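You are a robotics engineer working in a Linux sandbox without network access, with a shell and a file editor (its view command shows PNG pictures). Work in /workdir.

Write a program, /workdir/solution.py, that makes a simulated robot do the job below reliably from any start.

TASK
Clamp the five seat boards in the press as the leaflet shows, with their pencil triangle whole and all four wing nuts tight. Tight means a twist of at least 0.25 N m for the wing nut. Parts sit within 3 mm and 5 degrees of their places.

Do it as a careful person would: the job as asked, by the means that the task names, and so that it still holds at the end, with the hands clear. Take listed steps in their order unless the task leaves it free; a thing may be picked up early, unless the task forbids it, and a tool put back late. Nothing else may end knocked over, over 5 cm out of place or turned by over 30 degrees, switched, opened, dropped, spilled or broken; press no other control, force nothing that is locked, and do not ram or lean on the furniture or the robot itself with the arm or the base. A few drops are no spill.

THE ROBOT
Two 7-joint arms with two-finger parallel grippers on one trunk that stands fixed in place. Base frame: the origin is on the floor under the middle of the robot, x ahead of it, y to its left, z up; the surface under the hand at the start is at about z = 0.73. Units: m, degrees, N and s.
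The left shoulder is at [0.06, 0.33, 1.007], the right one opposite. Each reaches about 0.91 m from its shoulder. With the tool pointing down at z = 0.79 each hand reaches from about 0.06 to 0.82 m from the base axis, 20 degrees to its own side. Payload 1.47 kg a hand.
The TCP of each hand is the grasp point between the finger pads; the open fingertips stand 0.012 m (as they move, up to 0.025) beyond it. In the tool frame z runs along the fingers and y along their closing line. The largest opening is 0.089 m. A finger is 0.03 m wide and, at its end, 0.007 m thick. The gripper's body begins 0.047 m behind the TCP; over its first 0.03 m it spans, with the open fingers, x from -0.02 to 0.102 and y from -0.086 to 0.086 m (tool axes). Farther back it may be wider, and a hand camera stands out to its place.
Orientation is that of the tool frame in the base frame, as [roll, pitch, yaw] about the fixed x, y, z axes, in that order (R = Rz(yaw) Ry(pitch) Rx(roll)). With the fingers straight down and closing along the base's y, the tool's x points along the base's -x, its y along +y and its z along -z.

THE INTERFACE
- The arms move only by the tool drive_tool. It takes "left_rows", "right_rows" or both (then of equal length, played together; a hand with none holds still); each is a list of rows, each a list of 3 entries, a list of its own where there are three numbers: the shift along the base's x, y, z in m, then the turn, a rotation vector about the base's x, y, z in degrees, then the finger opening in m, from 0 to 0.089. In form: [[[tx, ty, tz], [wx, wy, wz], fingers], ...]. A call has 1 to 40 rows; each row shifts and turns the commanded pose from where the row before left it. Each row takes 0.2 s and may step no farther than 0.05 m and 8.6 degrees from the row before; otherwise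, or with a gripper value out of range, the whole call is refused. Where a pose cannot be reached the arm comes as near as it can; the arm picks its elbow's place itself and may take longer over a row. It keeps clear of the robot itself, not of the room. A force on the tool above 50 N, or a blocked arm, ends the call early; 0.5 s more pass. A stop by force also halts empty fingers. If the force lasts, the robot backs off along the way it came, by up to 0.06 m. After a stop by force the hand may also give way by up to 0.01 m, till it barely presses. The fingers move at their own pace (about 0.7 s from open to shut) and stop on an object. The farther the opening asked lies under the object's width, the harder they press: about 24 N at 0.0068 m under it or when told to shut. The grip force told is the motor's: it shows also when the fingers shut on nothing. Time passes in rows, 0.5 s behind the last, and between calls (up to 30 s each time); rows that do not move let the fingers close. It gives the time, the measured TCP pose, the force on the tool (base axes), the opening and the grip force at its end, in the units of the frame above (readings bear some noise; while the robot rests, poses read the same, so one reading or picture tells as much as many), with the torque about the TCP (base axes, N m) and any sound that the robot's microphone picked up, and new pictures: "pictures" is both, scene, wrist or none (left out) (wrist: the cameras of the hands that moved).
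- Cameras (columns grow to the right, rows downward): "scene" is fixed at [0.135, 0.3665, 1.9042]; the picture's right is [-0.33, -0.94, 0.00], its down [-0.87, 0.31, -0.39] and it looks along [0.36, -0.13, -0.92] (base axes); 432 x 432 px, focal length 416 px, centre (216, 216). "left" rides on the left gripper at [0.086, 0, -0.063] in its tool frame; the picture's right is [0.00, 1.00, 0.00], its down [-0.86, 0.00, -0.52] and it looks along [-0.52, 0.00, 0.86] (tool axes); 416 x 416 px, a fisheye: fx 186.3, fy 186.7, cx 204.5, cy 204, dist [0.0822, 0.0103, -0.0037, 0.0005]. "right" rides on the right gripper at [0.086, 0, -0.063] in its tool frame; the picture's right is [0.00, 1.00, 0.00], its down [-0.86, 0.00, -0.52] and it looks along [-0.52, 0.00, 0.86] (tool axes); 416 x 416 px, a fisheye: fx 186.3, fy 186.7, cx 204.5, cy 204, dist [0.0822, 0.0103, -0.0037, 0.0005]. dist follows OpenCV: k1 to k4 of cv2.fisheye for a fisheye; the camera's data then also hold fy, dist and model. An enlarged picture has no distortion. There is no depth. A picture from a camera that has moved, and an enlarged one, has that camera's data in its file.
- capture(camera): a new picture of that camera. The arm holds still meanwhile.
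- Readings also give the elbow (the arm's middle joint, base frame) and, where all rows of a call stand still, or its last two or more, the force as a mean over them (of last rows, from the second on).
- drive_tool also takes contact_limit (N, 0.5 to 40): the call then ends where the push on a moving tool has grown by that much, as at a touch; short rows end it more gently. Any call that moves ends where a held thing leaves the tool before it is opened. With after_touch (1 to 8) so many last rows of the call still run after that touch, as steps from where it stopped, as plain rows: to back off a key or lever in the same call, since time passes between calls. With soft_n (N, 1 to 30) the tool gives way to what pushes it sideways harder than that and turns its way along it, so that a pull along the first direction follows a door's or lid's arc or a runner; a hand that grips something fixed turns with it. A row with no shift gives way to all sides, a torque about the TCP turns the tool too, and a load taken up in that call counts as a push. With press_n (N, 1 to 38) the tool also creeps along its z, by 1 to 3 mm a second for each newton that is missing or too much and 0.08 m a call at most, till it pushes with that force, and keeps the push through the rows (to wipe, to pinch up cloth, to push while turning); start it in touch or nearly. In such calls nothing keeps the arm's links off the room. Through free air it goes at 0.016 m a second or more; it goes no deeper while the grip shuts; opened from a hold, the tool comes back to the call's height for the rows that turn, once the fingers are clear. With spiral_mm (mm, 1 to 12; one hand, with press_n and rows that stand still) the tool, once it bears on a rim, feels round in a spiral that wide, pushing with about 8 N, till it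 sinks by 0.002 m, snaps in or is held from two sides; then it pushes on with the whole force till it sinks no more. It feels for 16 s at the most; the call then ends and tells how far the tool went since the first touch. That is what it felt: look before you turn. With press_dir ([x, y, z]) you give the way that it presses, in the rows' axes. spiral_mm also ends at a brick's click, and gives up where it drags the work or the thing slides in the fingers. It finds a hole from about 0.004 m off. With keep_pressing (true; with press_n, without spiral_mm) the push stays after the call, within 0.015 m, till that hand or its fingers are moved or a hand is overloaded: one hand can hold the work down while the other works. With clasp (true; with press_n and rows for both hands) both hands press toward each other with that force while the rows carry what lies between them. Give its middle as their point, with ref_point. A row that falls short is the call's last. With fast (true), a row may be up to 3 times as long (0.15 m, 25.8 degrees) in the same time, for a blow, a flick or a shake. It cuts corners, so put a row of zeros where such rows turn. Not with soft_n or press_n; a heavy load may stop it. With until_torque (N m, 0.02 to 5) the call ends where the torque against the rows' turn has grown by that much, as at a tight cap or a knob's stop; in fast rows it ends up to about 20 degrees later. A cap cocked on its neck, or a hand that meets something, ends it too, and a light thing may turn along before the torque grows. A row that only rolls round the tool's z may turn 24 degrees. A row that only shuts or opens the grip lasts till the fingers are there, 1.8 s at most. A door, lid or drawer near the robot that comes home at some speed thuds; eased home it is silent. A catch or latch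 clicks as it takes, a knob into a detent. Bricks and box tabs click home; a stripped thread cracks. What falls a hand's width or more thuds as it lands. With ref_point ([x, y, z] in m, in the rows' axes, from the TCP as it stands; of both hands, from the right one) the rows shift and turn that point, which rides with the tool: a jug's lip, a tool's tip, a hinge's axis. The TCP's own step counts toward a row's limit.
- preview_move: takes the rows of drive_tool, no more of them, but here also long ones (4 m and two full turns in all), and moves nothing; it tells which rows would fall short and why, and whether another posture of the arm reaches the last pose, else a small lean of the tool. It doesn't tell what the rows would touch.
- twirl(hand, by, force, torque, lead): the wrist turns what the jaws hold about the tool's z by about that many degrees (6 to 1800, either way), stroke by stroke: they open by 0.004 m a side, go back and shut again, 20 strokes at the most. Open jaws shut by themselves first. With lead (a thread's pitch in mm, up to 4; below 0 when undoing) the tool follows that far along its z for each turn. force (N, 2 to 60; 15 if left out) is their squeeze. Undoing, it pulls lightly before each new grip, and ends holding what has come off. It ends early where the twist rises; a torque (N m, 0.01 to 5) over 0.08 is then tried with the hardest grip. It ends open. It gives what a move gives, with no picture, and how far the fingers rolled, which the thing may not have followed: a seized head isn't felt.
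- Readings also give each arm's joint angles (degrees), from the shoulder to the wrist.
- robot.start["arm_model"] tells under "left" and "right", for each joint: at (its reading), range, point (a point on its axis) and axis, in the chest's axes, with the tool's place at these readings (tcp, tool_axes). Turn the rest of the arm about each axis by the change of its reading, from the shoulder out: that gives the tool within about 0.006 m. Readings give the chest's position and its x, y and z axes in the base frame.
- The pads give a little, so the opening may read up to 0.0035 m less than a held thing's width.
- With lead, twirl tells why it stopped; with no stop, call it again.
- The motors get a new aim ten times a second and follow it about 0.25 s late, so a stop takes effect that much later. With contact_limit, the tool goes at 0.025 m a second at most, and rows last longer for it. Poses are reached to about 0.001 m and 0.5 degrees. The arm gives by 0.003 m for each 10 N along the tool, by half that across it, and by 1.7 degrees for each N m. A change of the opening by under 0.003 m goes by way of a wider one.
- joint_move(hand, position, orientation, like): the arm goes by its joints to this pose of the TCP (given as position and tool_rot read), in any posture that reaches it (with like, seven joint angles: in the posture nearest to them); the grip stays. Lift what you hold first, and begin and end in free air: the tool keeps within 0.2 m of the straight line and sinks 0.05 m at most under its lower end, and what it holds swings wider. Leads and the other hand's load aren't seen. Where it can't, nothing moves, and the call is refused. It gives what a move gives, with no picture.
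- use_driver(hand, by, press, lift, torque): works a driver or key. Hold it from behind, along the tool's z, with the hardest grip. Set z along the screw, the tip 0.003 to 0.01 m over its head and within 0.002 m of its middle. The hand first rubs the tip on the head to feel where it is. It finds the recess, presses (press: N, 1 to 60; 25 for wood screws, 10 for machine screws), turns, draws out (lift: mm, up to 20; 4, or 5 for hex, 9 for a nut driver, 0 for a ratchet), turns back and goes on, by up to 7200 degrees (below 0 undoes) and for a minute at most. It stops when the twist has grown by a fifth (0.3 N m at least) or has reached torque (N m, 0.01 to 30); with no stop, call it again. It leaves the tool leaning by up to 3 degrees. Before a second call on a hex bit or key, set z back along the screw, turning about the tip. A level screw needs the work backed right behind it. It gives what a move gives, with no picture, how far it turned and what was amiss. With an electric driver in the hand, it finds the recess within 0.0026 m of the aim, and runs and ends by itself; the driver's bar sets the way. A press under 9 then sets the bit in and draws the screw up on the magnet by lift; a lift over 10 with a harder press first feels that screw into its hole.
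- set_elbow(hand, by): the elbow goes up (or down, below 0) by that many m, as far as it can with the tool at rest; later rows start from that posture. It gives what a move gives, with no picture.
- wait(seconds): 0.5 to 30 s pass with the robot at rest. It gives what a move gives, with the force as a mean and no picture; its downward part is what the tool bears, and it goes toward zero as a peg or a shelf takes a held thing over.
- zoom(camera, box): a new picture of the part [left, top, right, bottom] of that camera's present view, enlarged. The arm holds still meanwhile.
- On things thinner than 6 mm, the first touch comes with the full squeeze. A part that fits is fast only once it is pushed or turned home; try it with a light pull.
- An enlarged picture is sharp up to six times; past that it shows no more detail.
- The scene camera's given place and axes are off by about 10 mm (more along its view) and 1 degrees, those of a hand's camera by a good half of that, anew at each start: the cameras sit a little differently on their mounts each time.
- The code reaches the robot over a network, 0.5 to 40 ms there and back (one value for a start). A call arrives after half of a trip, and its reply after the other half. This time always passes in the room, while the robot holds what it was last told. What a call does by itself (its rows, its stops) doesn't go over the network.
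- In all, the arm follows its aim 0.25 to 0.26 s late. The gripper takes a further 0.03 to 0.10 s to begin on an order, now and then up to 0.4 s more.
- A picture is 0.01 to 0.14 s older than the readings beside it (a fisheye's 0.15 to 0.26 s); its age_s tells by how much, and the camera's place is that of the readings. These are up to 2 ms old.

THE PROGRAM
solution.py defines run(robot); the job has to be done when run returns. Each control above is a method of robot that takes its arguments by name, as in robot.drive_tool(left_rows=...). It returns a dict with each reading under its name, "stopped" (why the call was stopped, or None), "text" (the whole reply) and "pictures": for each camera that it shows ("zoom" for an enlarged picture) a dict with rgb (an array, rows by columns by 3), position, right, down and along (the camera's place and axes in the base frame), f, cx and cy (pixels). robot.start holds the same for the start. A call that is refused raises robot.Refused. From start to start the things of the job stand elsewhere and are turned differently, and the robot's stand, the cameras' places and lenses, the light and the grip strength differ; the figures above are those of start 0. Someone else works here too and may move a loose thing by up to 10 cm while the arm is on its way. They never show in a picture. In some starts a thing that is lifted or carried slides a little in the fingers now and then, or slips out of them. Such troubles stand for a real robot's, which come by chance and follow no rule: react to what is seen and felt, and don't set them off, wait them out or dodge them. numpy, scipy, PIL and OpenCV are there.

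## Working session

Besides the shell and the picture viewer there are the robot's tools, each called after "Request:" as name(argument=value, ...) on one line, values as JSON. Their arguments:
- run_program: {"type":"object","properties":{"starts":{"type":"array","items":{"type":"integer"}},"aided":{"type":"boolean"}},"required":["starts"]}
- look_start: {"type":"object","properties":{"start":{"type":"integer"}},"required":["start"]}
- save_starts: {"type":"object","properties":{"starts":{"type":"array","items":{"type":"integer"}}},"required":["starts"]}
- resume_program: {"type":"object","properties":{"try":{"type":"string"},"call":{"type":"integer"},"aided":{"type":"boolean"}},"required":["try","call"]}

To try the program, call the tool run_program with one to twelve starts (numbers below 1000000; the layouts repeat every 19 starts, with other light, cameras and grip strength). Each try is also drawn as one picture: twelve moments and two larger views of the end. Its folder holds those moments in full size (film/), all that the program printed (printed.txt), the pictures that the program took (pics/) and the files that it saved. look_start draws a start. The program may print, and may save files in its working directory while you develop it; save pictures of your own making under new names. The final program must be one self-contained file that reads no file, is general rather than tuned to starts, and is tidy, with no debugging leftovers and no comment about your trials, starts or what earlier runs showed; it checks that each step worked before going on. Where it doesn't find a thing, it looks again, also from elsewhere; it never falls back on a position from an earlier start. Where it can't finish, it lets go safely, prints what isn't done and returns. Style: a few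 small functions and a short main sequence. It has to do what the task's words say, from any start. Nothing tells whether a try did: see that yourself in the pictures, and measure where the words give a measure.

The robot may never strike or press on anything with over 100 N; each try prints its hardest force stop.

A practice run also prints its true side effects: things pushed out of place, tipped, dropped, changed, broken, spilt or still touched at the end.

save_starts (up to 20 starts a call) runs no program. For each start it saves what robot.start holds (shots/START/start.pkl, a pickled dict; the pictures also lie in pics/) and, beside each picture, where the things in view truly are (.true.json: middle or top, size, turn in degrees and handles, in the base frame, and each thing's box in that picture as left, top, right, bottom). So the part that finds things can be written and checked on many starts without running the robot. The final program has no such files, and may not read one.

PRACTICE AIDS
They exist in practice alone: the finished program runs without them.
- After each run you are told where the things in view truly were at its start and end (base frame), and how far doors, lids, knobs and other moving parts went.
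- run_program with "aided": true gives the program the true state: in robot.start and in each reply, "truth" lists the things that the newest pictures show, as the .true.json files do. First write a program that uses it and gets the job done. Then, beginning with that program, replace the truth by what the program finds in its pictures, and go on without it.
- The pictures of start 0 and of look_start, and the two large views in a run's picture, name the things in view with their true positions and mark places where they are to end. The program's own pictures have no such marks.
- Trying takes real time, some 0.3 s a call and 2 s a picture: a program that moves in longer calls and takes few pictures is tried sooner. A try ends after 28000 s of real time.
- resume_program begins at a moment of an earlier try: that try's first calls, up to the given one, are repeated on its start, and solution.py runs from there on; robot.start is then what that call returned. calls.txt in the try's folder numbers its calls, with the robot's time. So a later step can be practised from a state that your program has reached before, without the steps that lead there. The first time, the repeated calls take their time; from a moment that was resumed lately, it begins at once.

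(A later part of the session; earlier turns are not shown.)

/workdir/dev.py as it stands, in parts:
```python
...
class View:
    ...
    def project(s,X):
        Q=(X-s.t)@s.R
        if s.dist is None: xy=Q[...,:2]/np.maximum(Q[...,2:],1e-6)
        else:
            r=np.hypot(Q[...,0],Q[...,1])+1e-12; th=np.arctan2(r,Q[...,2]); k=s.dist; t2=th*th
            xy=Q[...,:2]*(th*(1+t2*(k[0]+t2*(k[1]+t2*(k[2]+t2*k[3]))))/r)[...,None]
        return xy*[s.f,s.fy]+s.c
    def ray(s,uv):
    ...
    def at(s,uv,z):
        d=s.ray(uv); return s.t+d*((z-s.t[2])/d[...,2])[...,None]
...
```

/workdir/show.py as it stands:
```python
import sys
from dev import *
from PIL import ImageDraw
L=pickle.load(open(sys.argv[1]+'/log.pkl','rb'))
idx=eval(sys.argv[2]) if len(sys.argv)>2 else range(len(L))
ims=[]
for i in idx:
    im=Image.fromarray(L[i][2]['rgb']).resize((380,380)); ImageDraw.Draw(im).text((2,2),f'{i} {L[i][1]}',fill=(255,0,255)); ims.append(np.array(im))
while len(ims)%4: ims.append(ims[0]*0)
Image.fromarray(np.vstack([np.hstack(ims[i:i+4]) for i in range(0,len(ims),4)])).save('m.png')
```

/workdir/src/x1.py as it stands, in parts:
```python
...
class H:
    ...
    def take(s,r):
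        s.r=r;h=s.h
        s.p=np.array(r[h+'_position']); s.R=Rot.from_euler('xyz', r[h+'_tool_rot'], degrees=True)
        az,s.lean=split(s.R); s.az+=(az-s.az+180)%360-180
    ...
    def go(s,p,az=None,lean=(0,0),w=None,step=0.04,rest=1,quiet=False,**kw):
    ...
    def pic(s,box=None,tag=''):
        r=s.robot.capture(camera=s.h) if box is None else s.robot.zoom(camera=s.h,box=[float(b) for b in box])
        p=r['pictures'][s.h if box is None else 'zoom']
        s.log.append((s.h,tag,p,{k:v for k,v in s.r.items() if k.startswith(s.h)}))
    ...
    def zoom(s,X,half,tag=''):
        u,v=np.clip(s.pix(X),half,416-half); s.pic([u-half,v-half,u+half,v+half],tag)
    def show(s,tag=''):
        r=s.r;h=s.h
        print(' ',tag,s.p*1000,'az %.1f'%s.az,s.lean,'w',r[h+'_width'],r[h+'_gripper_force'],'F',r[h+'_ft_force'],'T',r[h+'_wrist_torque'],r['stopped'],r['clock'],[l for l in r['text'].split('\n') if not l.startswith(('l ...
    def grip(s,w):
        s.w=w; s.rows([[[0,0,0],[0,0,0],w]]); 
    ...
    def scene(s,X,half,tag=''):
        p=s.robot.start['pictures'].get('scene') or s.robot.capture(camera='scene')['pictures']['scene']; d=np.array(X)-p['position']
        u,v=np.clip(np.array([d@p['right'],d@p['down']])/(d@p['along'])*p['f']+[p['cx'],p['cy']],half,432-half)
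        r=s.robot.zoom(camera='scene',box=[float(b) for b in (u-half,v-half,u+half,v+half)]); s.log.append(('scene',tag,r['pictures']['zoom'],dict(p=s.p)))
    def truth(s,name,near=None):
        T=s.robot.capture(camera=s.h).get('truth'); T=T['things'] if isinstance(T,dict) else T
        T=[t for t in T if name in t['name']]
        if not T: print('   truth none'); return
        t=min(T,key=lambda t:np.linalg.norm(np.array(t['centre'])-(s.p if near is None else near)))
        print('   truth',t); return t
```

Request:
run_program(starts=[0], aided=true)

```text
start 0: the program ran to its end; ended at 69 s after 50 calls; force stops 0; side effects: press nut0 is still touched; picture: runs/005_start0/film.png
truly, at the start (base frame, m): seat board middle [0.654, 0.53, 0.74], turned 6.0 degrees; seat board middle [0.807, 0.587, 0.74], turned -3.0 degrees; seat board middle [0.404, 0.156, 0.74], turned -169.0 degrees; seat board middle [0.726, 0.535, 0.74], turned 180.0 degrees; seat board middle [0.467, 0.523, 0.74], turned -125.0 degrees; wedge block middle [0.908, -0.218, 0.753], turned 23.0 degrees; clamping bar middle [0.657, -0.031, 0.743], turned 0.0 degrees; clamping bar middle [0.74, -0.094, 0.743], turned 3.0 degrees; thick washer middle [0.759, -0.163, 0.734], turned 165.0 degrees; thick washer middle [0.454, -0.012, 0.734], turned -164.0 degrees; thick washer middle [0.42, -0.174, 0.734], turned -110.0 degrees; thick washer middle [0.584, -0.332, 0.734], turned -67.0 degrees; wing nut middle [0.333, -0.017, 0.741], turned 95.0 degrees; wing nut middle [0.61, -0.252, 0.741], turned -63.0 degrees; wing nut middle [0.492, -0.127, 0.741], turned 174.0 degrees; wing nut middle [0.398, -0.236, 0.741], turned 53.0 degrees
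truly, at the end (base frame, m): seat board middle [0.654, 0.53, 0.74], turned 6.0 degrees; seat board middle [0.807, 0.587, 0.74], turned -3.0 degrees; seat board middle [0.404, 0.156, 0.74], turned -169.0 degrees; seat board middle [0.726, 0.535, 0.74], turned 180.0 degrees; seat board middle [0.467, 0.523, 0.74], turned -125.0 degrees; wedge block middle [0.908, -0.218, 0.753], turned 23.0 degrees; clamping bar middle [0.657, -0.031, 0.743], turned 0.0 degrees; clamping bar middle [0.74, -0.094, 0.743], turned 3.0 degrees; thick washer middle [0.759, -0.163, 0.734], turned 165.0 degrees; thick washer middle [0.454, -0.012, 0.734], turned -164.0 degrees; thick washer middle [0.42, -0.174, 0.734], turned -110.0 degrees; thick washer middle [0.584, -0.332, 0.734], turned -67.0 degrees; wing nut middle [0.57, 0.349, 0.824], turned 40.0 degrees; wing nut middle [0.61, -0.252, 0.741], turned -63.0 degrees; wing nut middle [0.492, -0.127, 0.741], turned 174.0 degrees; wing nut middle [0.398, -0.236, 0.741], turned 53.0 degrees
0.004 22.3 F [-0.5, -0.7, -0.7] T [-0.03, 0.04, -0.01] stopped in row 11 (left hand): the force on the tool changed by as much as was asked; the commanded pose now lies on the row's line, as far along as the tool got 52.3 ["stopped in row 11 (left hand): the force on the tool changed by as much as was asked; the commanded pose now lies on the row's line, as far along as the tool got"]
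   truth {'name': 'wing nut', 'centre': [0.57, 0.349, 0.824], 'size': [0.044, 0.017, 0.022], 'yaw': -140.0, 'tilt': 0, 'foot_top_z': [0.813, 0.835]}
  spiral [568.7 347.9 851.9] az 39.4 [ 0.59 -1.19] w 0.004 21.6 F [-0.1, -0.3, 0.2] T [0.07, -0.08, -0.04] stopped in row 5 (left hand): it sank and bears again, or is held from two sides; the commanded pose is now the measured one 62.1 ['the left tool went since the first touch: [-0.0006, -0.0003, -0.0004]', 'stopped in row 5 (left hand): it sank and bears again, or is held from two sides; the commanded pose is now the measured one']
   truth {'name': 'wing nut', 'centre': [0.57, 0.349, 0.824], 'size': [0.044, 0.017, 0.022], 'yaw': -141.0, 'tilt': 0, 'foot_top_z': [0.813, 0.835]}
  turn [568.6 349.6 851.5] az -20.5 [-0.74 -1.11] w 0.004 22.0 F [-2.8, 3.7, 4.3] T [0.01, 0.01, 0.01] None 63.9 []
   truth {'name': 'wing nut', 'centre': [0.57, 0.349, 0.824], 'size': [0.044, 0.017, 0.022], 'yaw': 160.0, 'tilt': 0, 'foot_top_z': [0.813, 0.835]}
  turn [569.7 350.5 851.5] az -80.5 [-1.05 -0.38] w 0.004 22.3 F [-0.7, 2.9, 2.7] T [0.03, 0.01, 0.04] None 65.6 []
   truth {'name': 'wing nut', 'centre': [0.57, 0.349, 0.824], 'size': [0.044, 0.017, 0.022], 'yaw': 100.0, 'tilt': 0, 'foot_top_z': [0.813, 0.835]}
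  turn [571.4 349.7 851.1] az -140.4 [-0.2   0.87] w 0.004 22.3 F [2.9, 3.1, 2.7] T [-0.06, 0.01, 0.06] None 67.4 []
   truth {'name': 'wing nut', 'centre': [0.57, 0.349, 0.824], 'size': [0.044, 0.017, 0.022], 'yaw': 40.0, 'tilt': 0, 'foot_top_z': [0.813, 0.834]}
  pull [571.4 349.8 851.1] az -140.4 [-0.28  0.81] w 0.004 22.0 F [0.6, 0.3, -0.2] T [-0.04, 0.01, 0.05] stopped in row 2 (left hand): the force on the tool changed by as much as was asked; the commanded pose now lies on the row's line, as far along as the tool got 68.5 ["stopped in row 2 (left hand): the force on the tool changed by as much as was asked; the commanded pose now lies on the row's line, as far along as the tool got"]
   truth {'name': 'wing nut', 'centre': [0.57, 0.349, 0.824], 'size': [0.044, 0.017, 0.022], 'yaw': 40.0, 'tilt': 0, 'foot_top_z': [0.813, 0.834]}
```

```bash
cd /workdir; head -22 runs/005_start0/printed.txt | cut -c1-160; python show.py runs/005_start0 "[0,3,5,6,7,8,9,10,11,12,13]"
```

```text
right go [ 350. -400. 1050.] 160 [0. 0.] err [-0.4  0.9  2.2] [0.03 0.09 0.  ] [17.5, -39.3, -22.1, 134.1, -13.9, 83.4, -158.3] None 2.5
left go [300. 200. 800.] -90 [0. 0.] err [-1.   1.6 -0.7] [ 0.   0.1 -0.1] [37.6, -19.3, -11.1, 168.3, -7.0, 31.0, -57.0] None 5.7
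  touch [300.9 198.7 742.4] az -90.1 [-0.1  0. ] w 0.0888 0.0 F [0.5, 0.3, 0.6] T [-0.02, -0.02, -0.03] stopped in row 26 (left hand): the force on the tool cha
  touch [300.5 200.5 748.6] az -90.1 [-0. -0.] w 0.0697 0.4 F [-0.2, 0.0, -0.2] T [0.03, -0.03, -0.02] stopped in row 18 (left hand): the force on the tool chan
  touch [299.6 200.2 752.8] az -90.1 [-0. -0.] w 0.0497 0.1 F [0.3, 1.3, 0.4] T [0.04, 0.01, -0.01] stopped in row 15 (left hand): the force on the tool changed
  touch [300.4 199.1 754.5] az -90.1 [-0. -0.] w 0.0347 0.0 F [0.4, -0.1, 0.0] T [0.04, -0.02, -0.06] stopped in row 12 (left hand): the force on the tool chang
  touch [299.4 200.6 755.2] az -90.1 [-0. -0.] w 0.0201 0.1 F [-0.2, -1.1, -0.1] T [-0.02, 0.02, 0.0] stopped in row 12 (left hand): the force on the tool chang
  touch [300.  199.7 754.3] az -90.1 [-0. -0.] w 0.0 19.6 F [-1.0, 0.1, -0.2] T [0.01, 0.01, -0.04] stopped in row 12 (left hand): the force on the tool changed
left go [300. 200. 820.] -90.10000000000001 [0. 0.] err [0.9 1.7 0.2] [-0. -0.  0.] [36.9, -23.7, -10.4, 167.0, -6.9, 36.6, -57.1] None 38.4
left go [332.6 -15.9 820. ] -85 [0. 0.] err [ 0.8 -1.4 -0.1] [ 0.13 -0.29  0.2 ] [48.5, 8.3, 3.4, 133.8, -1.3, 37.9, -32.0] None 40.3
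left go [332.6 -15.9 768.5] -85 [0. 0.] err [-0.4  0.1  0.5] [0.19 0.12 0.2 ] [48.2, 15.5, 3.5, 135.0, -1.9, 29.9, -31.6] None 41.4
  grip [332.2 -15.8 769. ] az -85.3 [0.19 0.12] w 0.004 22.4 F [0.6, 0.1, -0.1] T [0.0, 0.0, 0.02] None 42.4 []
left go [332.2 -15.8 879. ] -85.29982546685329 [0. 0.] err [-0.7  0.4  1.1] [-0.09 -0.11 -0.  ] [46.9, 0.9, 5.0, 131.3, -0.1, 47.7, -33.4] None 43.8
  lift [331.5 -15.4 880.1] az -85.3 [-0.09 -0.11] w 0.004 22.0 F [0.7, 0.2, 1.0] T [-0.02, -0.01, 0.01] None 43.8 []
   truth {'name': 'wing nut', 'centre': [0.332, -0.017, 0.852], 'size': [0.044, 0.017, 0.022], 'yaw': 95.0, 'tilt': 1, 'foot_top_z': [0.841, 0.863]}
left go [570.5 348.2 874. ] 40 [0. 0.] err [-0.5 -0.2 -1.2] [ 0.13 -0.15  0.3 ] [21.7, 15.2, -25.1, 115.9, 8.1, 50.4, 32.5] None 47.7
left go [570.5 348.2 857. ] 40.3 [0. 0.] err [-0.3 -1.1 -0.3] [-0.36 -0.04  0.  ] [21.1, 16.8, -24.5, 116.6, 9.7, 48.4, 31.3] None 48.6
left go [570.5 348.2 857. ] 40.3005236005035 [0. 0.] err [-0.2 -0.1  0.7] [ 0.13 -0.15 -0.1 ] [21.3, 16.7, -24.6, 116.7, 9.1, 48.2, 31.8] None 49.6
   truth {'name': 'wing nut', 'centre': [0.571, 0.349, 0.83], 'size': [0.044, 0.017, 0.022], 'yaw': -140.0, 'tilt': 1, 'foot_top_z': [0.819, 0.84]}
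  touch [569.1 348.1 852.3] az 40.3 [ 0.13 -0.15] w 0.004 22.3 F [-0.5, -0.7, -0.7] T [-0.03, 0.04, -0.01] stopped in row 11 (left hand): the force on the tool 
   truth {'name': 'wing nut', 'centre': [0.57, 0.349, 0.824], 'size': [0.044, 0.017, 0.022], 'yaw': -140.0, 'tilt': 0, 'foot_top_z': [0.813, 0.835]}
  spiral [568.7 347.9 851.9] az 39.4 [ 0.59 -1.19] w 0.004 21.6 F [-0.1, -0.3, 0.2] T [0.07, -0.08, -0.04] stopped in row 5 (left hand): it sank and bears again
```

View /workdir/m.png

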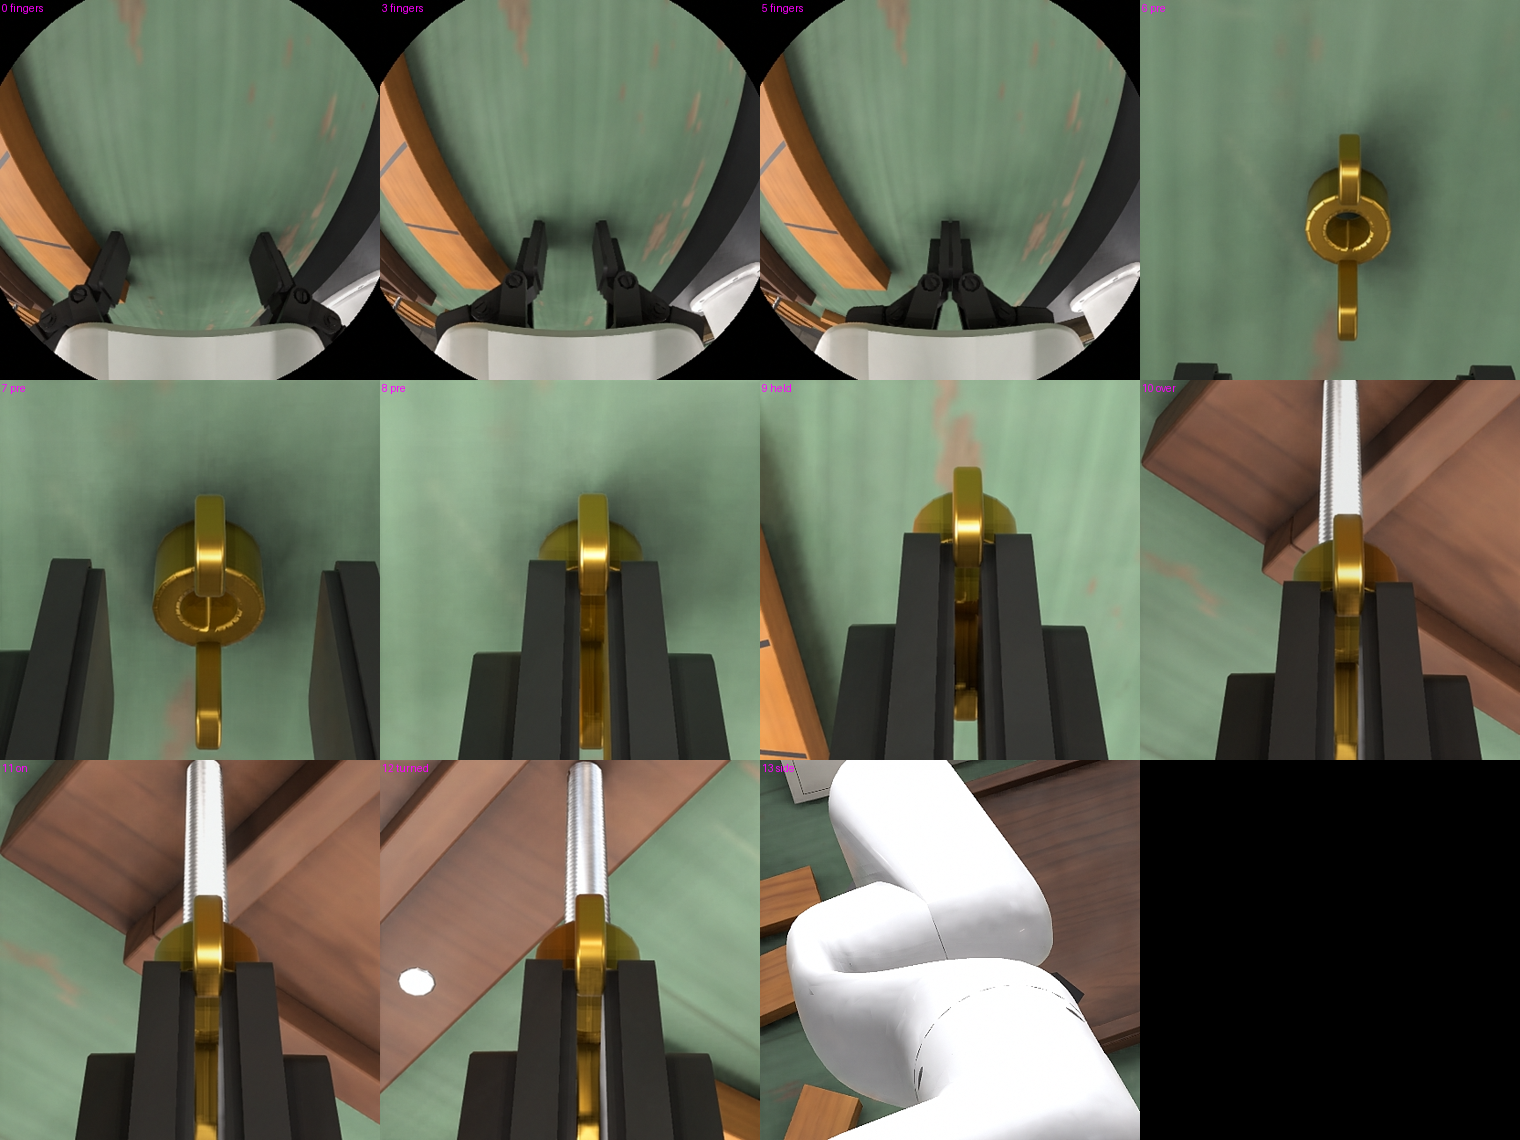

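```bash
cd /workdir; sed -i 's/s.az=-180 if h==.left. else 180; s.take(robot.start)/s.az=-180 if h=="left" else 180; s.take(robot.start if h+"_position" in robot.start else robot.wait(seconds=0.5))/' src/x1.py; cat src/x1.py > solution.py; cat >> solution.py <<'E'
def run(robot):
    L=H(robot,'left'); L.w=0
    t=time.time()
    S=np.array([0.5703,0.3487])
    L.grip(0.056); L.go([*S,0.845],L.az+90); L.show('open'); print(time.time()-t)
    L.zoom(L.p-[0,0,0.025],60,'pre')
    for by in (180,360,720):
        t=time.time()
        L.take(robot.twirl(hand='left',by=by,force=10,lead=1.25)); L.show('twirl'); print(time.time()-t); L.truth('nut'); L.zoom(L.p-[0,0,0.025],60,'tw')
    pickle.dump(L.log,open('log.pkl','wb'))
E
```

```text
(no output)
```

Request:
resume_program(try="005_start0", call=48, aided=true)

```text
start 0: the program ran to its end; ended at 167 s after 12 calls; force stops 0; side effects: none; picture: runs/006_start0/film.png
truly, at the start (base frame, m): seat board middle [0.654, 0.53, 0.74], turned 6.0 degrees; seat board middle [0.807, 0.587, 0.74], turned -3.0 degrees; seat board middle [0.404, 0.156, 0.74], turned -169.0 degrees; seat board middle [0.726, 0.535, 0.74], turned 180.0 degrees; seat board middle [0.467, 0.523, 0.74], turned -125.0 degrees; wedge block middle [0.908, -0.218, 0.753], turned 23.0 degrees; clamping bar middle [0.657, -0.031, 0.743], turned 0.0 degrees; clamping bar middle [0.74, -0.094, 0.743], turned 3.0 degrees; thick washer middle [0.759, -0.163, 0.734], turned 165.0 degrees; thick washer middle [0.454, -0.012, 0.734], turned -164.0 degrees; thick washer middle [0.42, -0.174, 0.734], turned -110.0 degrees; thick washer middle [0.584, -0.332, 0.734], turned -67.0 degrees; wing nut middle [0.333, -0.017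, 0.741], turned 95.0 degrees; wing nut middle [0.61, -0.252, 0.741], turned -63.0 degrees; wing nut middle [0.492, -0.127, 0.741], turned 174.0 degrees; wing nut middle [0.398, -0.236, 0.741], turned 53.0 degrees
truly, at the end (base frame, m): seat board middle [0.654, 0.53, 0.74], turned 6.0 degrees; seat board middle [0.807, 0.587, 0.74], turned -3.0 degrees; seat board middle [0.404, 0.156, 0.74], turned -169.0 degrees; seat board middle [0.726, 0.535, 0.74], turned 180.0 degrees; seat board middle [0.467, 0.523, 0.74], turned -125.0 degrees; wedge block middle [0.908, -0.218, 0.753], turned 23.0 degrees; clamping bar middle [0.657, -0.031, 0.743], turned 0.0 degrees; clamping bar middle [0.74, -0.094, 0.743], turned 3.0 degrees; thick washer middle [0.759, -0.163, 0.734], turned 165.0 degrees; thick washer middle [0.454, -0.012, 0.734], turned -164.0 degrees; thick washer middle [0.42, -0.174, 0.734], turned -110.0 degrees; thick washer middle [0.584, -0.332, 0.734], turned -67.0 degrees; wing nut middle [0.57, 0.349, 0.819], turned -141.0 degrees; wing nut middle [0.61, -0.252, 0.741], turned -63.0 degrees; wing nut middle [0.492, -0.127, 0.741], turned 174.0 degrees; wing nut middle [0.398, -0.236, 0.741], turned 53.0 degrees
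left go [570.3 348.7 845. ] -50.502094433913925 [0. 0.] err [-0.8  0.9 -0.3] [0.01 0.14 0.  ] [6.1, 16.7, -8.7, 117.3, 3.5, 46.4, -55.2] None 72.7
  open [569.5 349.6 844.7] az -50.5 [0.01 0.14] w 0.0561 0.2 F [0.3, 0.1, 0.6] T [0.02, -0.01, -0.01] None 72.7 []
2.3997585773468018
  twirl [569.8 349.1 844.7] az -50.5 [-0.08 -0.06] w 0.0642 0.2 F [-0.2, 0.4, -0.4] T [0.01, -0.03, 0.02] None 89.7 ['fingers rolled: 180.0', 'strokes: 3']
13.531071186065674
   truth {'name': 'wing nut', 'centre': [0.57, 0.349, 0.823], 'size': [0.044, 0.017, 0.022], 'yaw': -141.0, 'tilt': 0, 'foot_top_z': [0.812, 0.834]}
  twirl [570.  349.1 844. ] az -50.4 [-0.14  0.01] w 0.0647 0.0 F [0.8, -0.4, 0.0] T [0.02, 0.0, -0.02] None 117.4 ['fingers rolled: 360.0', 'strokes: 4']
20.26028609275818
   truth {'name': 'wing nut', 'centre': [0.57, 0.349, 0.822], 'size': [0.044, 0.017, 0.022], 'yaw': -141.0, 'tilt': 0, 'foot_top_z': [0.811, 0.832]}
  twirl [570.4 348.8 841.9] az -50.8 [-0.89  0.3 ] w 0.0647 0.1 F [0.5, 0.4, -0.7] T [0.02, 0.03, -0.05] None 167.1 ['fingers rolled: 720.0', 'strokes: 6']
44.82096314430237
   truth {'name': 'wing nut', 'centre': [0.57, 0.349, 0.819], 'size': [0.044, 0.017, 0.022], 'yaw': -141.0, 'tilt': 0, 'foot_top_z': [0.808, 0.83]}
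```

```bash
cd /workdir; cat runs/006*/printed.txt | cut -c1-500
```

```text
left go [570.3 348.7 845. ] -50.502094433913925 [0. 0.] err [-0.8  0.9 -0.3] [0.01 0.14 0.  ] [6.1, 16.7, -8.7, 117.3, 3.5, 46.4, -55.2] None 72.7
  open [569.5 349.6 844.7] az -50.5 [0.01 0.14] w 0.0561 0.2 F [0.3, 0.1, 0.6] T [0.02, -0.01, -0.01] None 72.7 []
2.3997585773468018
  twirl [569.8 349.1 844.7] az -50.5 [-0.08 -0.06] w 0.0642 0.2 F [-0.2, 0.4, -0.4] T [0.01, -0.03, 0.02] None 89.7 ['fingers rolled: 180.0', 'strokes: 3']
13.531071186065674
   truth {'name': 'wing nut', 'centre': [0.57, 0.349, 0.823], 'size': [0.044, 0.017, 0.022], 'yaw': -141.0, 'tilt': 0, 'foot_top_z': [0.812, 0.834]}
  twirl [570.  349.1 844. ] az -50.4 [-0.14  0.01] w 0.0647 0.0 F [0.8, -0.4, 0.0] T [0.02, 0.0, -0.02] None 117.4 ['fingers rolled: 360.0', 'strokes: 4']
20.26028609275818
   truth {'name': 'wing nut', 'centre': [0.57, 0.349, 0.822], 'size': [0.044, 0.017, 0.022], 'yaw': -141.0, 'tilt': 0, 'foot_top_z': [0.811, 0.832]}
  twirl [570.4 348.8 841.9] az -50.8 [-0.89  0.3 ] w 0.0647 0.1 F [0.5, 0.4, -0.7] T [0.02, 0.03, -0.05] None 167.1 ['fingers rolled: 720.0', 'strokes: 6']
44.82096314430237
   truth {'name': 'wing nut', 'centre': [0.57, 0.349, 0.819], 'size': [0.044, 0.017, 0.022], 'yaw': -141.0, 'tilt': 0, 'foot_top_z': [0.808, 0.83]}
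```

```bash
cd /workdir; df -h . | tail -1; cat src/x1.py > solution.py; cat >> solution.py <<'E'
def run(robot):
    print(time.time())
    L,R=H(robot,'left'),H(robot,'right')
    R.go([0.42,-0.25,0.95],170,(0,0)); 
    L.go([0.45,0.25,0.88],-90)
    R.go([0.45,-0.12,0.92],90,(70,0))
    R.go([0.45,-0.15,0.9],90,(90,0))
    for az,w in ((-90,0.089),(-90,0.03),(0,0.089)):
        L.go([0.45,0.25,0.88],az,w=w,rest=3); R.pic(None,'hand'); R.log[-1][3]['other']=(L.p,L.R); R.zoom([0.45,0.25,0.99],75,'hand'); R.log[-1][3]['other']=(L.p,L.R)
    R.go([0.4,-0.4,1.0],0,(0,0))
    for p,az,lean in (([0.55,0.6,0.95],90,(0,-20)),([0.6,0.5,0.9],90,(-30,-20))):
        L.go(p,az,lean); L.pic(None,'leaflet')
    R.go([0.7,-0.4,0.95],-90,(10,-25)); R.pic(None,'leaflet')
    L.scene([0.9,0.2,0.9],130,'leaflet')
    pickle.dump(L.log+R.log,open('log.pkl','wb'))
    print(time.time())
E
```

```text
/dev/vda        252G  1.5G   80G   2% /
```

Request:
run_program(starts=[0,1,14])

```text
start 0: the program ran to its end; ended at 32 s after 21 calls; force stops 0; side effects: none; picture: runs/007_start0/film.png
truly, at the start (base frame, m): seat board middle [0.654, 0.53, 0.74], turned 6.0 degrees; seat board middle [0.807, 0.587, 0.74], turned -3.0 degrees; seat board middle [0.404, 0.156, 0.74], turned -169.0 degrees; seat board middle [0.726, 0.535, 0.74], turned 180.0 degrees; seat board middle [0.467, 0.523, 0.74], turned -125.0 degrees; wedge block middle [0.908, -0.218, 0.753], turned 23.0 degrees; clamping bar middle [0.657, -0.031, 0.743], turned 0.0 degrees; clamping bar middle [0.74, -0.094, 0.743], turned 3.0 degrees; thick washer middle [0.759, -0.163, 0.734], turned 165.0 degrees; thick washer middle [0.454, -0.012, 0.734], turned -164.0 degrees; thick washer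 middle [0.42, -0.174, 0.734], turned -110.0 degrees; thick washer middle [0.584, -0.332, 0.734], turned -67.0 degrees; wing nut middle [0.333, -0.017, 0.741], turned 95.0 degrees; wing nut middle [0.61, -0.252, 0.741], turned -63.0 degrees; wing nut middle [0.492, -0.127, 0.741], turned 174.0 degrees; wing nut middle [0.398, -0.236, 0.741], turned 53.0 degrees
truly, at the end (base frame, m): seat board middle [0.654, 0.53, 0.74], turned 6.0 degrees; seat board middle [0.807, 0.587, 0.74], turned -3.0 degrees; seat board middle [0.404, 0.156, 0.74], turned -169.0 degrees; seat board middle [0.726, 0.535, 0.74], turned 180.0 degrees; seat board middle [0.467, 0.523, 0.74], turned -125.0 degrees; wedge block middle [0.908, -0.218, 0.753], turned 23.0 degrees; clamping bar middle [0.657, -0.031, 0.743], turned 0.0 degrees; clamping bar middle [0.74, -0.094, 0.743], turned 3.0 degrees; thick washer middle [0.759, -0.163, 0.734], turned 165.0 degrees; thick washer middle [0.454, -0.012, 0.734], turned -164.0 degrees; thick washer middle [0.42, -0.174, 0.734], turned -110.0 degrees; thick washer middle [0.584, -0.332, 0.734], turned -67.0 degrees; wing nut middle [0.333, -0.017, 0.741], turned 95.0 degrees; wing nut middle [0.61, -0.252, 0.741], turned -63.0 degrees; wing nut middle [0.492, -0.127, 0.741], turned 174.0 degrees; wing nut middle [0.398, -0.236, 0.741], turned 53.0 degrees
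1797965164.2781758
right go [ 420. -250.  950.] 170 [0. 0.] err [ 0.2 -0.3  0.7] [-0.02 -0.1   0.1 ] [24.3, -18.8, -10.9, 138.4, -4.1, 60.0, -154.1] None 2.1
left go [450. 250. 880.] -90 [0. 0.] err [-0.4  0.  -0.4] [ 0.1  0.2 -0.1] [40.4, -7.3, -28.5, 139.5, -4.8, 47.2, -74.7] None 5.3
right go [ 450. -120.  920.] 90 [70.  0.] err [ 0.8  1.4 -0.7] [0.1  0.14 0.18] [26.3, 6.7, -27.0, 138.2, 79.4, 76.8, -142.9] None 9.8
right go [ 450. -150.  900.] 90 [90.  0.] err [ 0.2  0.4 -0.3] [-0.19 -0.05 -0.2 ] [15.1, 25.5, -26.7, 134.1, 85.8, 103.6, -158.6] None 11.1
left go [450. 250. 880.] -90 [0. 0.] err [-1.   0.2  1. ] [-0.1 -0.3 -0.2] [40.3, -7.9, -28.5, 139.9, -5.1, 46.8, -74.6] None 12.4
left go [450. 250. 880.] -90 [0. 0.] err [ 0.8  0.4 -0.5] [0.1 0.2 0.3] [40.3, -7.0, -28.6, 139.2, -4.6, 47.3, -74.7] None 13.8
left go [450. 250. 880.] 0 [0. 0.] err [-0.4 -0.4 -0.6] [ 0.1 -0.  -0.2] [32.2, -6.9, -20.4, 139.6, -3.4, 46.9, 14.1] None 17.4
right go [ 400. -400. 1000.] 0 [0. 0.] err [-0.2 -1.5  2.1] [ 0.1 -0.3  0. ] [-1.6, -25.7, -8.9, 135.6, -4.0, 69.6, -8.2] None 22.8
left go [550. 600. 950.] 90 [  0. -20.] err [-0.8 -1.3 -1.9] [0.1 0.2 0. ] [10.9, 9.9, -44.3, 116.7, 26.3, 41.8, 40.4] None 26.3
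left go [600. 500. 900.] 90 [-30. -20.] err [ 2.2 -1.4  1.4] [ 0.01 -0.1   0.27] [-1.6, 24.5, -32.4, 104.8, 55.5, 66.1, 29.3] None 27.9
right go [ 700. -400.  950.] -90 [ 10. -25.] err [-1.3  0.1 -2.3] [ 0.11  0.35 -0.11] [-3.5, 20.0, -6.5, 102.6, 26.5, 37.3, 62.7] None 31.6
1797965198.2607555

start 1: the program ran to its end; ended at 31 s after 21 calls; force stops 0; side effects: none; picture: runs/007_start1/film.png
truly, at the start (base frame, m): seat board middle [0.669, 0.453, 0.74], turned -1.0 degrees; seat board middle [0.801, 0.498, 0.74], turned -173.0 degrees; seat board middle [0.385, 0.447, 0.74], turned -35.0 degrees; seat board middle [0.733, 0.472, 0.74], turned 180.0 degrees; seat board middle [0.567, 0.513, 0.74], turned -7.0 degrees; wedge block middle [0.733, -0.251, 0.753], turned 18.0 degrees; clamping bar middle [0.622, -0.081, 0.743], turned 5.0 degrees; clamping bar middle [0.664, -0.154, 0.743], turned 2.0 degrees; thick washer middle [0.357, 0.066, 0.734], turned 41.0 degrees; thick washer middle [0.532, -0.255, 0.734], turned -33.0 degrees; thick washer middle [0.55, -0.332, 0.734], turned -12.0 degrees; thick washer middle [0.879, -0.116, 0.734], turned -41.0 degrees; wing nut middle [0.622, -0.381, 0.741], turned -176.0 degrees; wing nut middle [0.622, -0.223, 0.741], turned -135.0 degrees; wing nut middle [0.32, -0.108, 0.741], turned -34.0 degrees; wing nut middle [0.841, -0.308, 0.741], turned -25.0 degrees
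truly, at the end (base frame, m): seat board middle [0.669, 0.453, 0.74], turned -1.0 degrees; seat board middle [0.801, 0.498, 0.74], turned -173.0 degrees; seat board middle [0.385, 0.447, 0.74], turned -35.0 degrees; seat board middle [0.733, 0.472, 0.74], turned 180.0 degrees; seat board middle [0.567, 0.513, 0.74], turned -7.0 degrees; wedge block middle [0.733, -0.251, 0.753], turned 18.0 degrees; clamping bar middle [0.622, -0.081, 0.743], turned 5.0 degrees; clamping bar middle [0.664, -0.154, 0.743], turned 2.0 degrees; thick washer middle [0.357, 0.066, 0.734], turned 41.0 degrees; thick washer middle [0.532, -0.255, 0.734], turned -33.0 degrees; thick washer middle [0.55, -0.332, 0.734], turned -12.0 degrees; thick washer middle [0.879, -0.116, 0.734], turned -41.0 degrees; wing nut middle [0.622, -0.381, 0.741], turned -176.0 degrees; wing nut middle [0.622, -0.223, 0.741], turned -135.0 degrees; wing nut middle [0.32, -0.108, 0.741], turned -34.0 degrees; wing nut middle [0.841, -0.308, 0.741], turned -25.0 degrees
1797965163.9515076
right go [ 420. -250.  950.] 170 [0. 0.] err [-1.2 -0.7 -1.3] [ 0.2  -0.03  0.2 ] [49.0, -22.5, -33.8, 138.5, -13.8, 61.2, -146.1] None 1.7
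left go [450. 250. 880.] -90 [0. 0.] err [-0.2  0.5 -0.9] [ 0.  -0.   0.2] [24.0, -6.6, -12.3, 139.7, -2.0, 46.8, -76.8] None 4.8
right go [ 450. -120.  920.] 90 [70.  0.] err [0.1 1.6 1.6] [-0.2   0.17  0.37] [66.1, 14.4, -68.8, 137.9, 84.0, 86.0, -143.5] None 9.3
right go [ 450. -150.  900.] 90 [90.  0.] err [-0.7 -0.9  1. ] [0.19 0.08 0.  ] [39.3, 36.1, -52.9, 134.0, 93.6, 119.0, -158.7] None 10.7
left go [450. 250. 880.] -90 [0. 0.] err [-0.1  0.4  0.4] [ 0.  -0.1  0.1] [24.0, -6.8, -12.3, 139.6, -2.0, 47.0, -76.8] None 12.0
left go [450. 250. 880.] -90 [0. 0.] err [ 0.7 -1.2  0.6] [-0.  -0.1 -0.3] [24.1, -6.6, -12.2, 139.4, -2.0, 47.0, -77.1] None 13.3
left go [450. 250. 880.] 0 [0. 0.] err [-1.4  0.3 -0.6] [-0.4 -0.1 -0.1] [17.5, -6.9, -6.1, 140.1, -0.5, 46.6, 11.7] None 16.8
right go [ 400. -400. 1000.] 0 [0. 0.] err [ 1.5  0.9 -0.5] [-0.1  0.  -0.1] [84.6, 63.7, -124.3, 131.0, 48.0, 95.1, -56.6] None 22.2
left go [550. 600. 950.] 90 [  0. -20.] err [ 0.2 -0.1 -0.5] [-0.2  0.2  0.2] [-7.3, 8.1, -25.3, 116.6, 21.5, 41.1, 43.9] None 25.7
left go [600. 500. 900.] 90 [-30. -20.] err [ 0.6 -0.3  0.5] [ 0.19 -0.29 -0.23] [-12.5, 22.3, -19.6, 105.4, 50.5, 62.7, 31.0] None 27.2
right go [ 700. -400.  950.] -90 [ 10. -25.] err [-0.1 -0.4 -0.9] [0.41 0.16 0.15] [48.1, 65.7, -92.9, 97.3, 91.4, 81.9, 38.3] None 30.9
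1797965195.8452115

start 14: the program ran to its end; ended at 31 s after 21 calls; force stops 0; side effects: none; picture: runs/007_start14/film.png
truly, at the start (base frame, m): seat board middle [0.664, 0.48, 0.74], turned 2.0 degrees; seat board middle [0.9, 0.493, 0.74], turned -123.0 degrees; seat board middle [0.317, 0.432, 0.74], turned -37.0 degrees; seat board middle [0.733, 0.472, 0.74], turned 180.0 degrees; seat board middle [0.539, 0.484, 0.74], turned 30.0 degrees; wedge block middle [0.662, -0.416, 0.753], turned 81.0 degrees; clamping bar middle [0.587, -0.081, 0.743], turned 6.0 degrees; clamping bar middle [0.405, -0.169, 0.743], turned 180.0 degrees; thick washer middle [0.774, -0.35, 0.734], turned -91.0 degrees; thick washer middle [0.864, -0.121, 0.734], turned -43.0 degrees; thick washer middle [0.48, 0.044, 0.734], turned -162.0 degrees; thick washer middle [0.767, -0.28, 0.734], turned -42.0 degrees; wing nut middle [0.395, -0.333, 0.741], turned -122.0 degrees; wing nut middle [0.644, -0.202, 0.741], turned 25.0 degrees; wing nut middle [0.804, -0.128, 0.741], turned -166.0 degrees; wing nut middle [0.516, -0.243, 0.741], turned 167.0 degrees
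truly, at the end (base frame, m): seat board middle [0.664, 0.48, 0.74], turned 2.0 degrees; seat board middle [0.9, 0.493, 0.74], turned -123.0 degrees; seat board middle [0.317, 0.432, 0.74], turned -37.0 degrees; seat board middle [0.733, 0.472, 0.74], turned 180.0 degrees; seat board middle [0.539, 0.484, 0.74], turned 30.0 degrees; wedge block middle [0.662, -0.416, 0.753], turned 81.0 degrees; clamping bar middle [0.587, -0.081, 0.743], turned 6.0 degrees; clamping bar middle [0.405, -0.169, 0.743], turned 180.0 degrees; thick washer middle [0.774, -0.35, 0.734], turned -91.0 degrees; thick washer middle [0.864, -0.121, 0.734], turned -43.0 degrees; thick washer middle [0.48, 0.044, 0.734], turned -162.0 degrees; thick washer middle [0.767, -0.28, 0.734], turned -42.0 degrees; wing nut middle [0.395, -0.333, 0.741], turned -122.0 degrees; wing nut middle [0.644, -0.202, 0.741], turned 25.0 degrees; wing nut middle [0.804, -0.128, 0.741], turned -166.0 degrees; wing nut middle [0.516, -0.243, 0.741], turned 167.0 degrees
1797965165.2492287
right go [ 420. -250.  950.] 170 [0. 0.] err [-0.3 -0.8 -0.8] [0.21 0.06 0.2 ] [48.1, -22.1, -33.0, 138.3, -13.3, 61.1, -146.6] None 2.0
left go [450. 250. 880.] -90 [0. 0.] err [-1.2 -0.1  0.2] [ 0.1 -0.  -0.1] [24.7, -6.9, -12.9, 139.8, -2.2, 47.0, -76.7] None 5.1
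right go [ 450. -120.  920.] 90 [70.  0.] err [0.3 1.6 0.4] [-0.1   0.34  0.24] [63.5, 13.4, -66.0, 137.9, 83.6, 85.0, -143.5] None 9.6
right go [ 450. -150.  900.] 90 [90.  0.] err [-0.3  0.2  1.5] [-0.28 -0.09 -0.2 ] [38.9, 34.9, -52.2, 134.3, 93.3, 117.4, -158.6] None 10.9
left go [450. 250. 880.] -90 [0. 0.] err [ 0.3  0.2 -0.5] [ 0.1 -0.  -0.1] [24.7, -6.5, -13.0, 139.6, -2.1, 46.8, -76.9] None 12.2
left go [450. 250. 880.] -90 [0. 0.] err [ 0.5 -0.6 -0.4] [-0.1  0.1  0.2] [24.7, -6.4, -13.0, 139.3, -1.7, 47.0, -76.8] None 13.6
left go [450. 250. 880.] 0 [0. 0.] err [0.5 0.  0.2] [ 0.2 -0.2 -0.1] [18.3, -6.6, -6.6, 139.7, -1.4, 46.8, 12.6] None 17.1
right go [ 400. -400. 1000.] 0 [0. 0.] err [-0.5 -0.4 -0.1] [ 0.2 -0.4  0.1] [85.4, 62.7, -124.8, 131.6, 47.4, 94.2, -56.6] None 22.5
left go [550. 600. 950.] 90 [  0. -20.] err [ 0.4 -0.1  0.2] [-0.2 -0.1  0.2] [-6.6, 8.0, -26.1, 116.6, 21.8, 41.0, 43.6] None 26.0
left go [600. 500. 900.] 90 [-30. -20.] err [-0.4 -0.2  1. ] [ 0.11 -0.11 -0.33] [-11.9, 22.4, -20.4, 105.3, 50.6, 63.1, 31.0] None 27.5
right go [ 700. -400.  950.] -90 [ 10. -25.] err [-0.4 -1.2 -0.2] [ 0.51  0.26 -0.03] [48.0, 65.0, -92.5, 97.2, 90.8, 81.4, 38.5] None 31.2
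1797965196.6004803
```

```bash
cd /workdir; for d in runs/00[789]*; do echo $d; head -1 $d/printed.txt; tail -1 $d/printed.txt; done; python show.py runs/007_start0
```

```text
runs/007_start0
1797965164.2781758
1797965198.2607555
runs/007_start1
1797965163.9515076
1797965195.8452115
runs/007_start14
1797965165.2492287
1797965196.6004803
```

View /workdir/m.png

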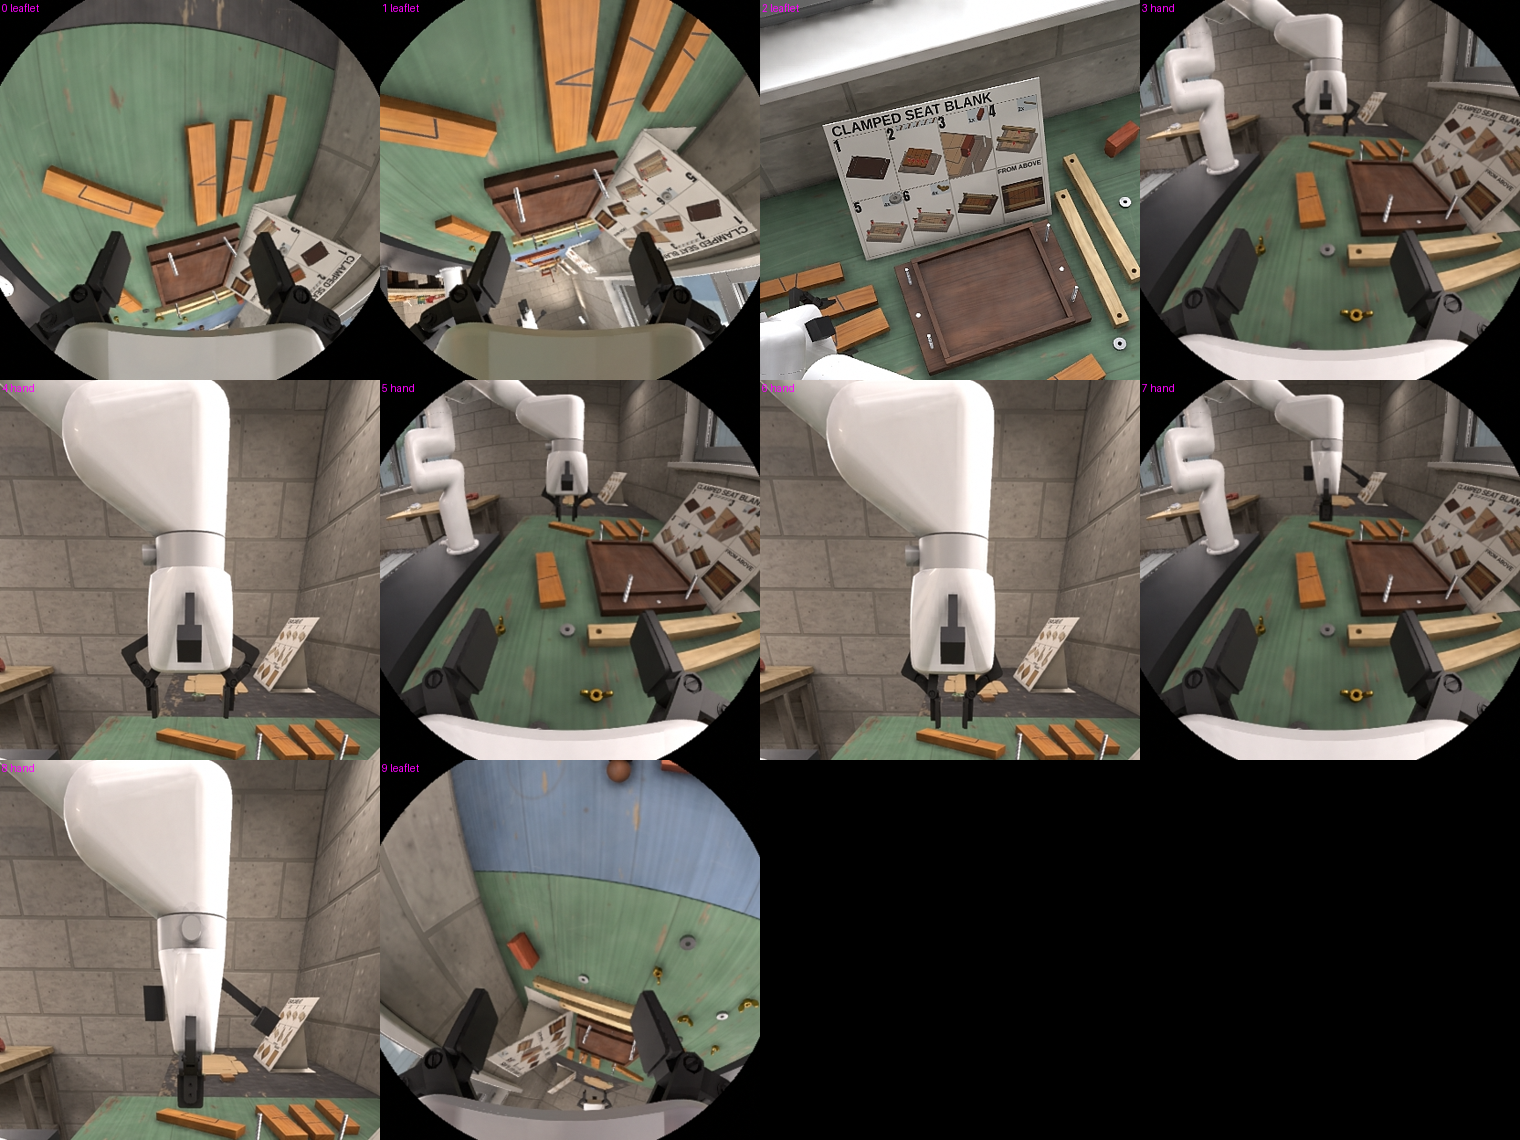

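```bash
cd /workdir; python - <<'E'
from dev import *
from PIL import ImageDraw
L=pickle.load(open('runs/007_start0/log.pkl','rb'))
ims=[]
for i in (4,6,8):
    v=View(L[i][2]); p,R=L[i][3]['other']; res=0.0006
    Z,X=np.meshgrid(np.arange(0.3,-0.06,-res),np.arange(-0.15,0.15,res),indexing='ij')
    uv=v.project(np.stack([X+p[0],np.full_like(X,p[1]),Z+p[2]],-1)).astype(np.float32)
    o=cv2.remap(v.rgb,uv[...,0],uv[...,1],cv2.INTER_CUBIC); o=(255*(o/255)**0.6).astype(np.uint8)
    im=Image.fromarray(o); d=ImageDraw.Draw(im)
    for k in range(-14,15,2):
        d.line([((0.15+k/100)/res,0),((0.15+k/100)/res,600)],fill=(0,200,200) if k else (255,0,0)); d.text(((0.15+k/100)/res,0),str(k),fill=(255,0,255))
    for k in range(-4,30,2):
        d.line([(0,(0.3-k/100)/res),(500,(0.3-k/100)/res)],fill=(0,200,200) if k else (255,0,0)); d.text((0,(0.3-k/100)/res),str(k),fill=(255,0,255))
    ims.append(np.array(im))
Image.fromarray(np.hstack(ims)).save('m.png')
v=View(L[2][2]); k=432/380
bl,br=v.at(np.array([[865-760,260],[1052-760,216]])*k,0.73); print(bl,br,np.linalg.norm(bl-br))
e=(br-bl)/np.linalg.norm(br-bl)
for px,b in (([823-760,125],bl),([1039-760,78],br)):
    d=v.ray(np.array(px)*k); lam=(b-v.t)@e/(d@e); print(v.t+lam*d)
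v=View(L[0][2]); k=416/380
print('foot',v.at(np.array([[253,203],[297,196],[334,68]])*k,0.73))
v=View(L[9][2]); print('foot',v.at(np.array([[527-380,988-760],[476-380,872-760],[529-380,998-760]])*k,0.73))
E
```

```text
[0.8174 0.4326 0.73  ] [0.7857 0.0084 0.73  ] 0.4253945246049962
[0.9786 0.4205 0.98  ]
[ 0.9429 -0.0034  0.9881]
foot [[0.8236 0.4114 0.73  ]
 [1.0363 0.3818 0.73  ]
 [1.0572 0.7937 0.73  ]]
foot [[ 0.9772  0.0194  0.73  ]
 [ 1.0359 -0.4018  0.73  ]
 [ 0.9867  0.0955  0.73  ]]
```

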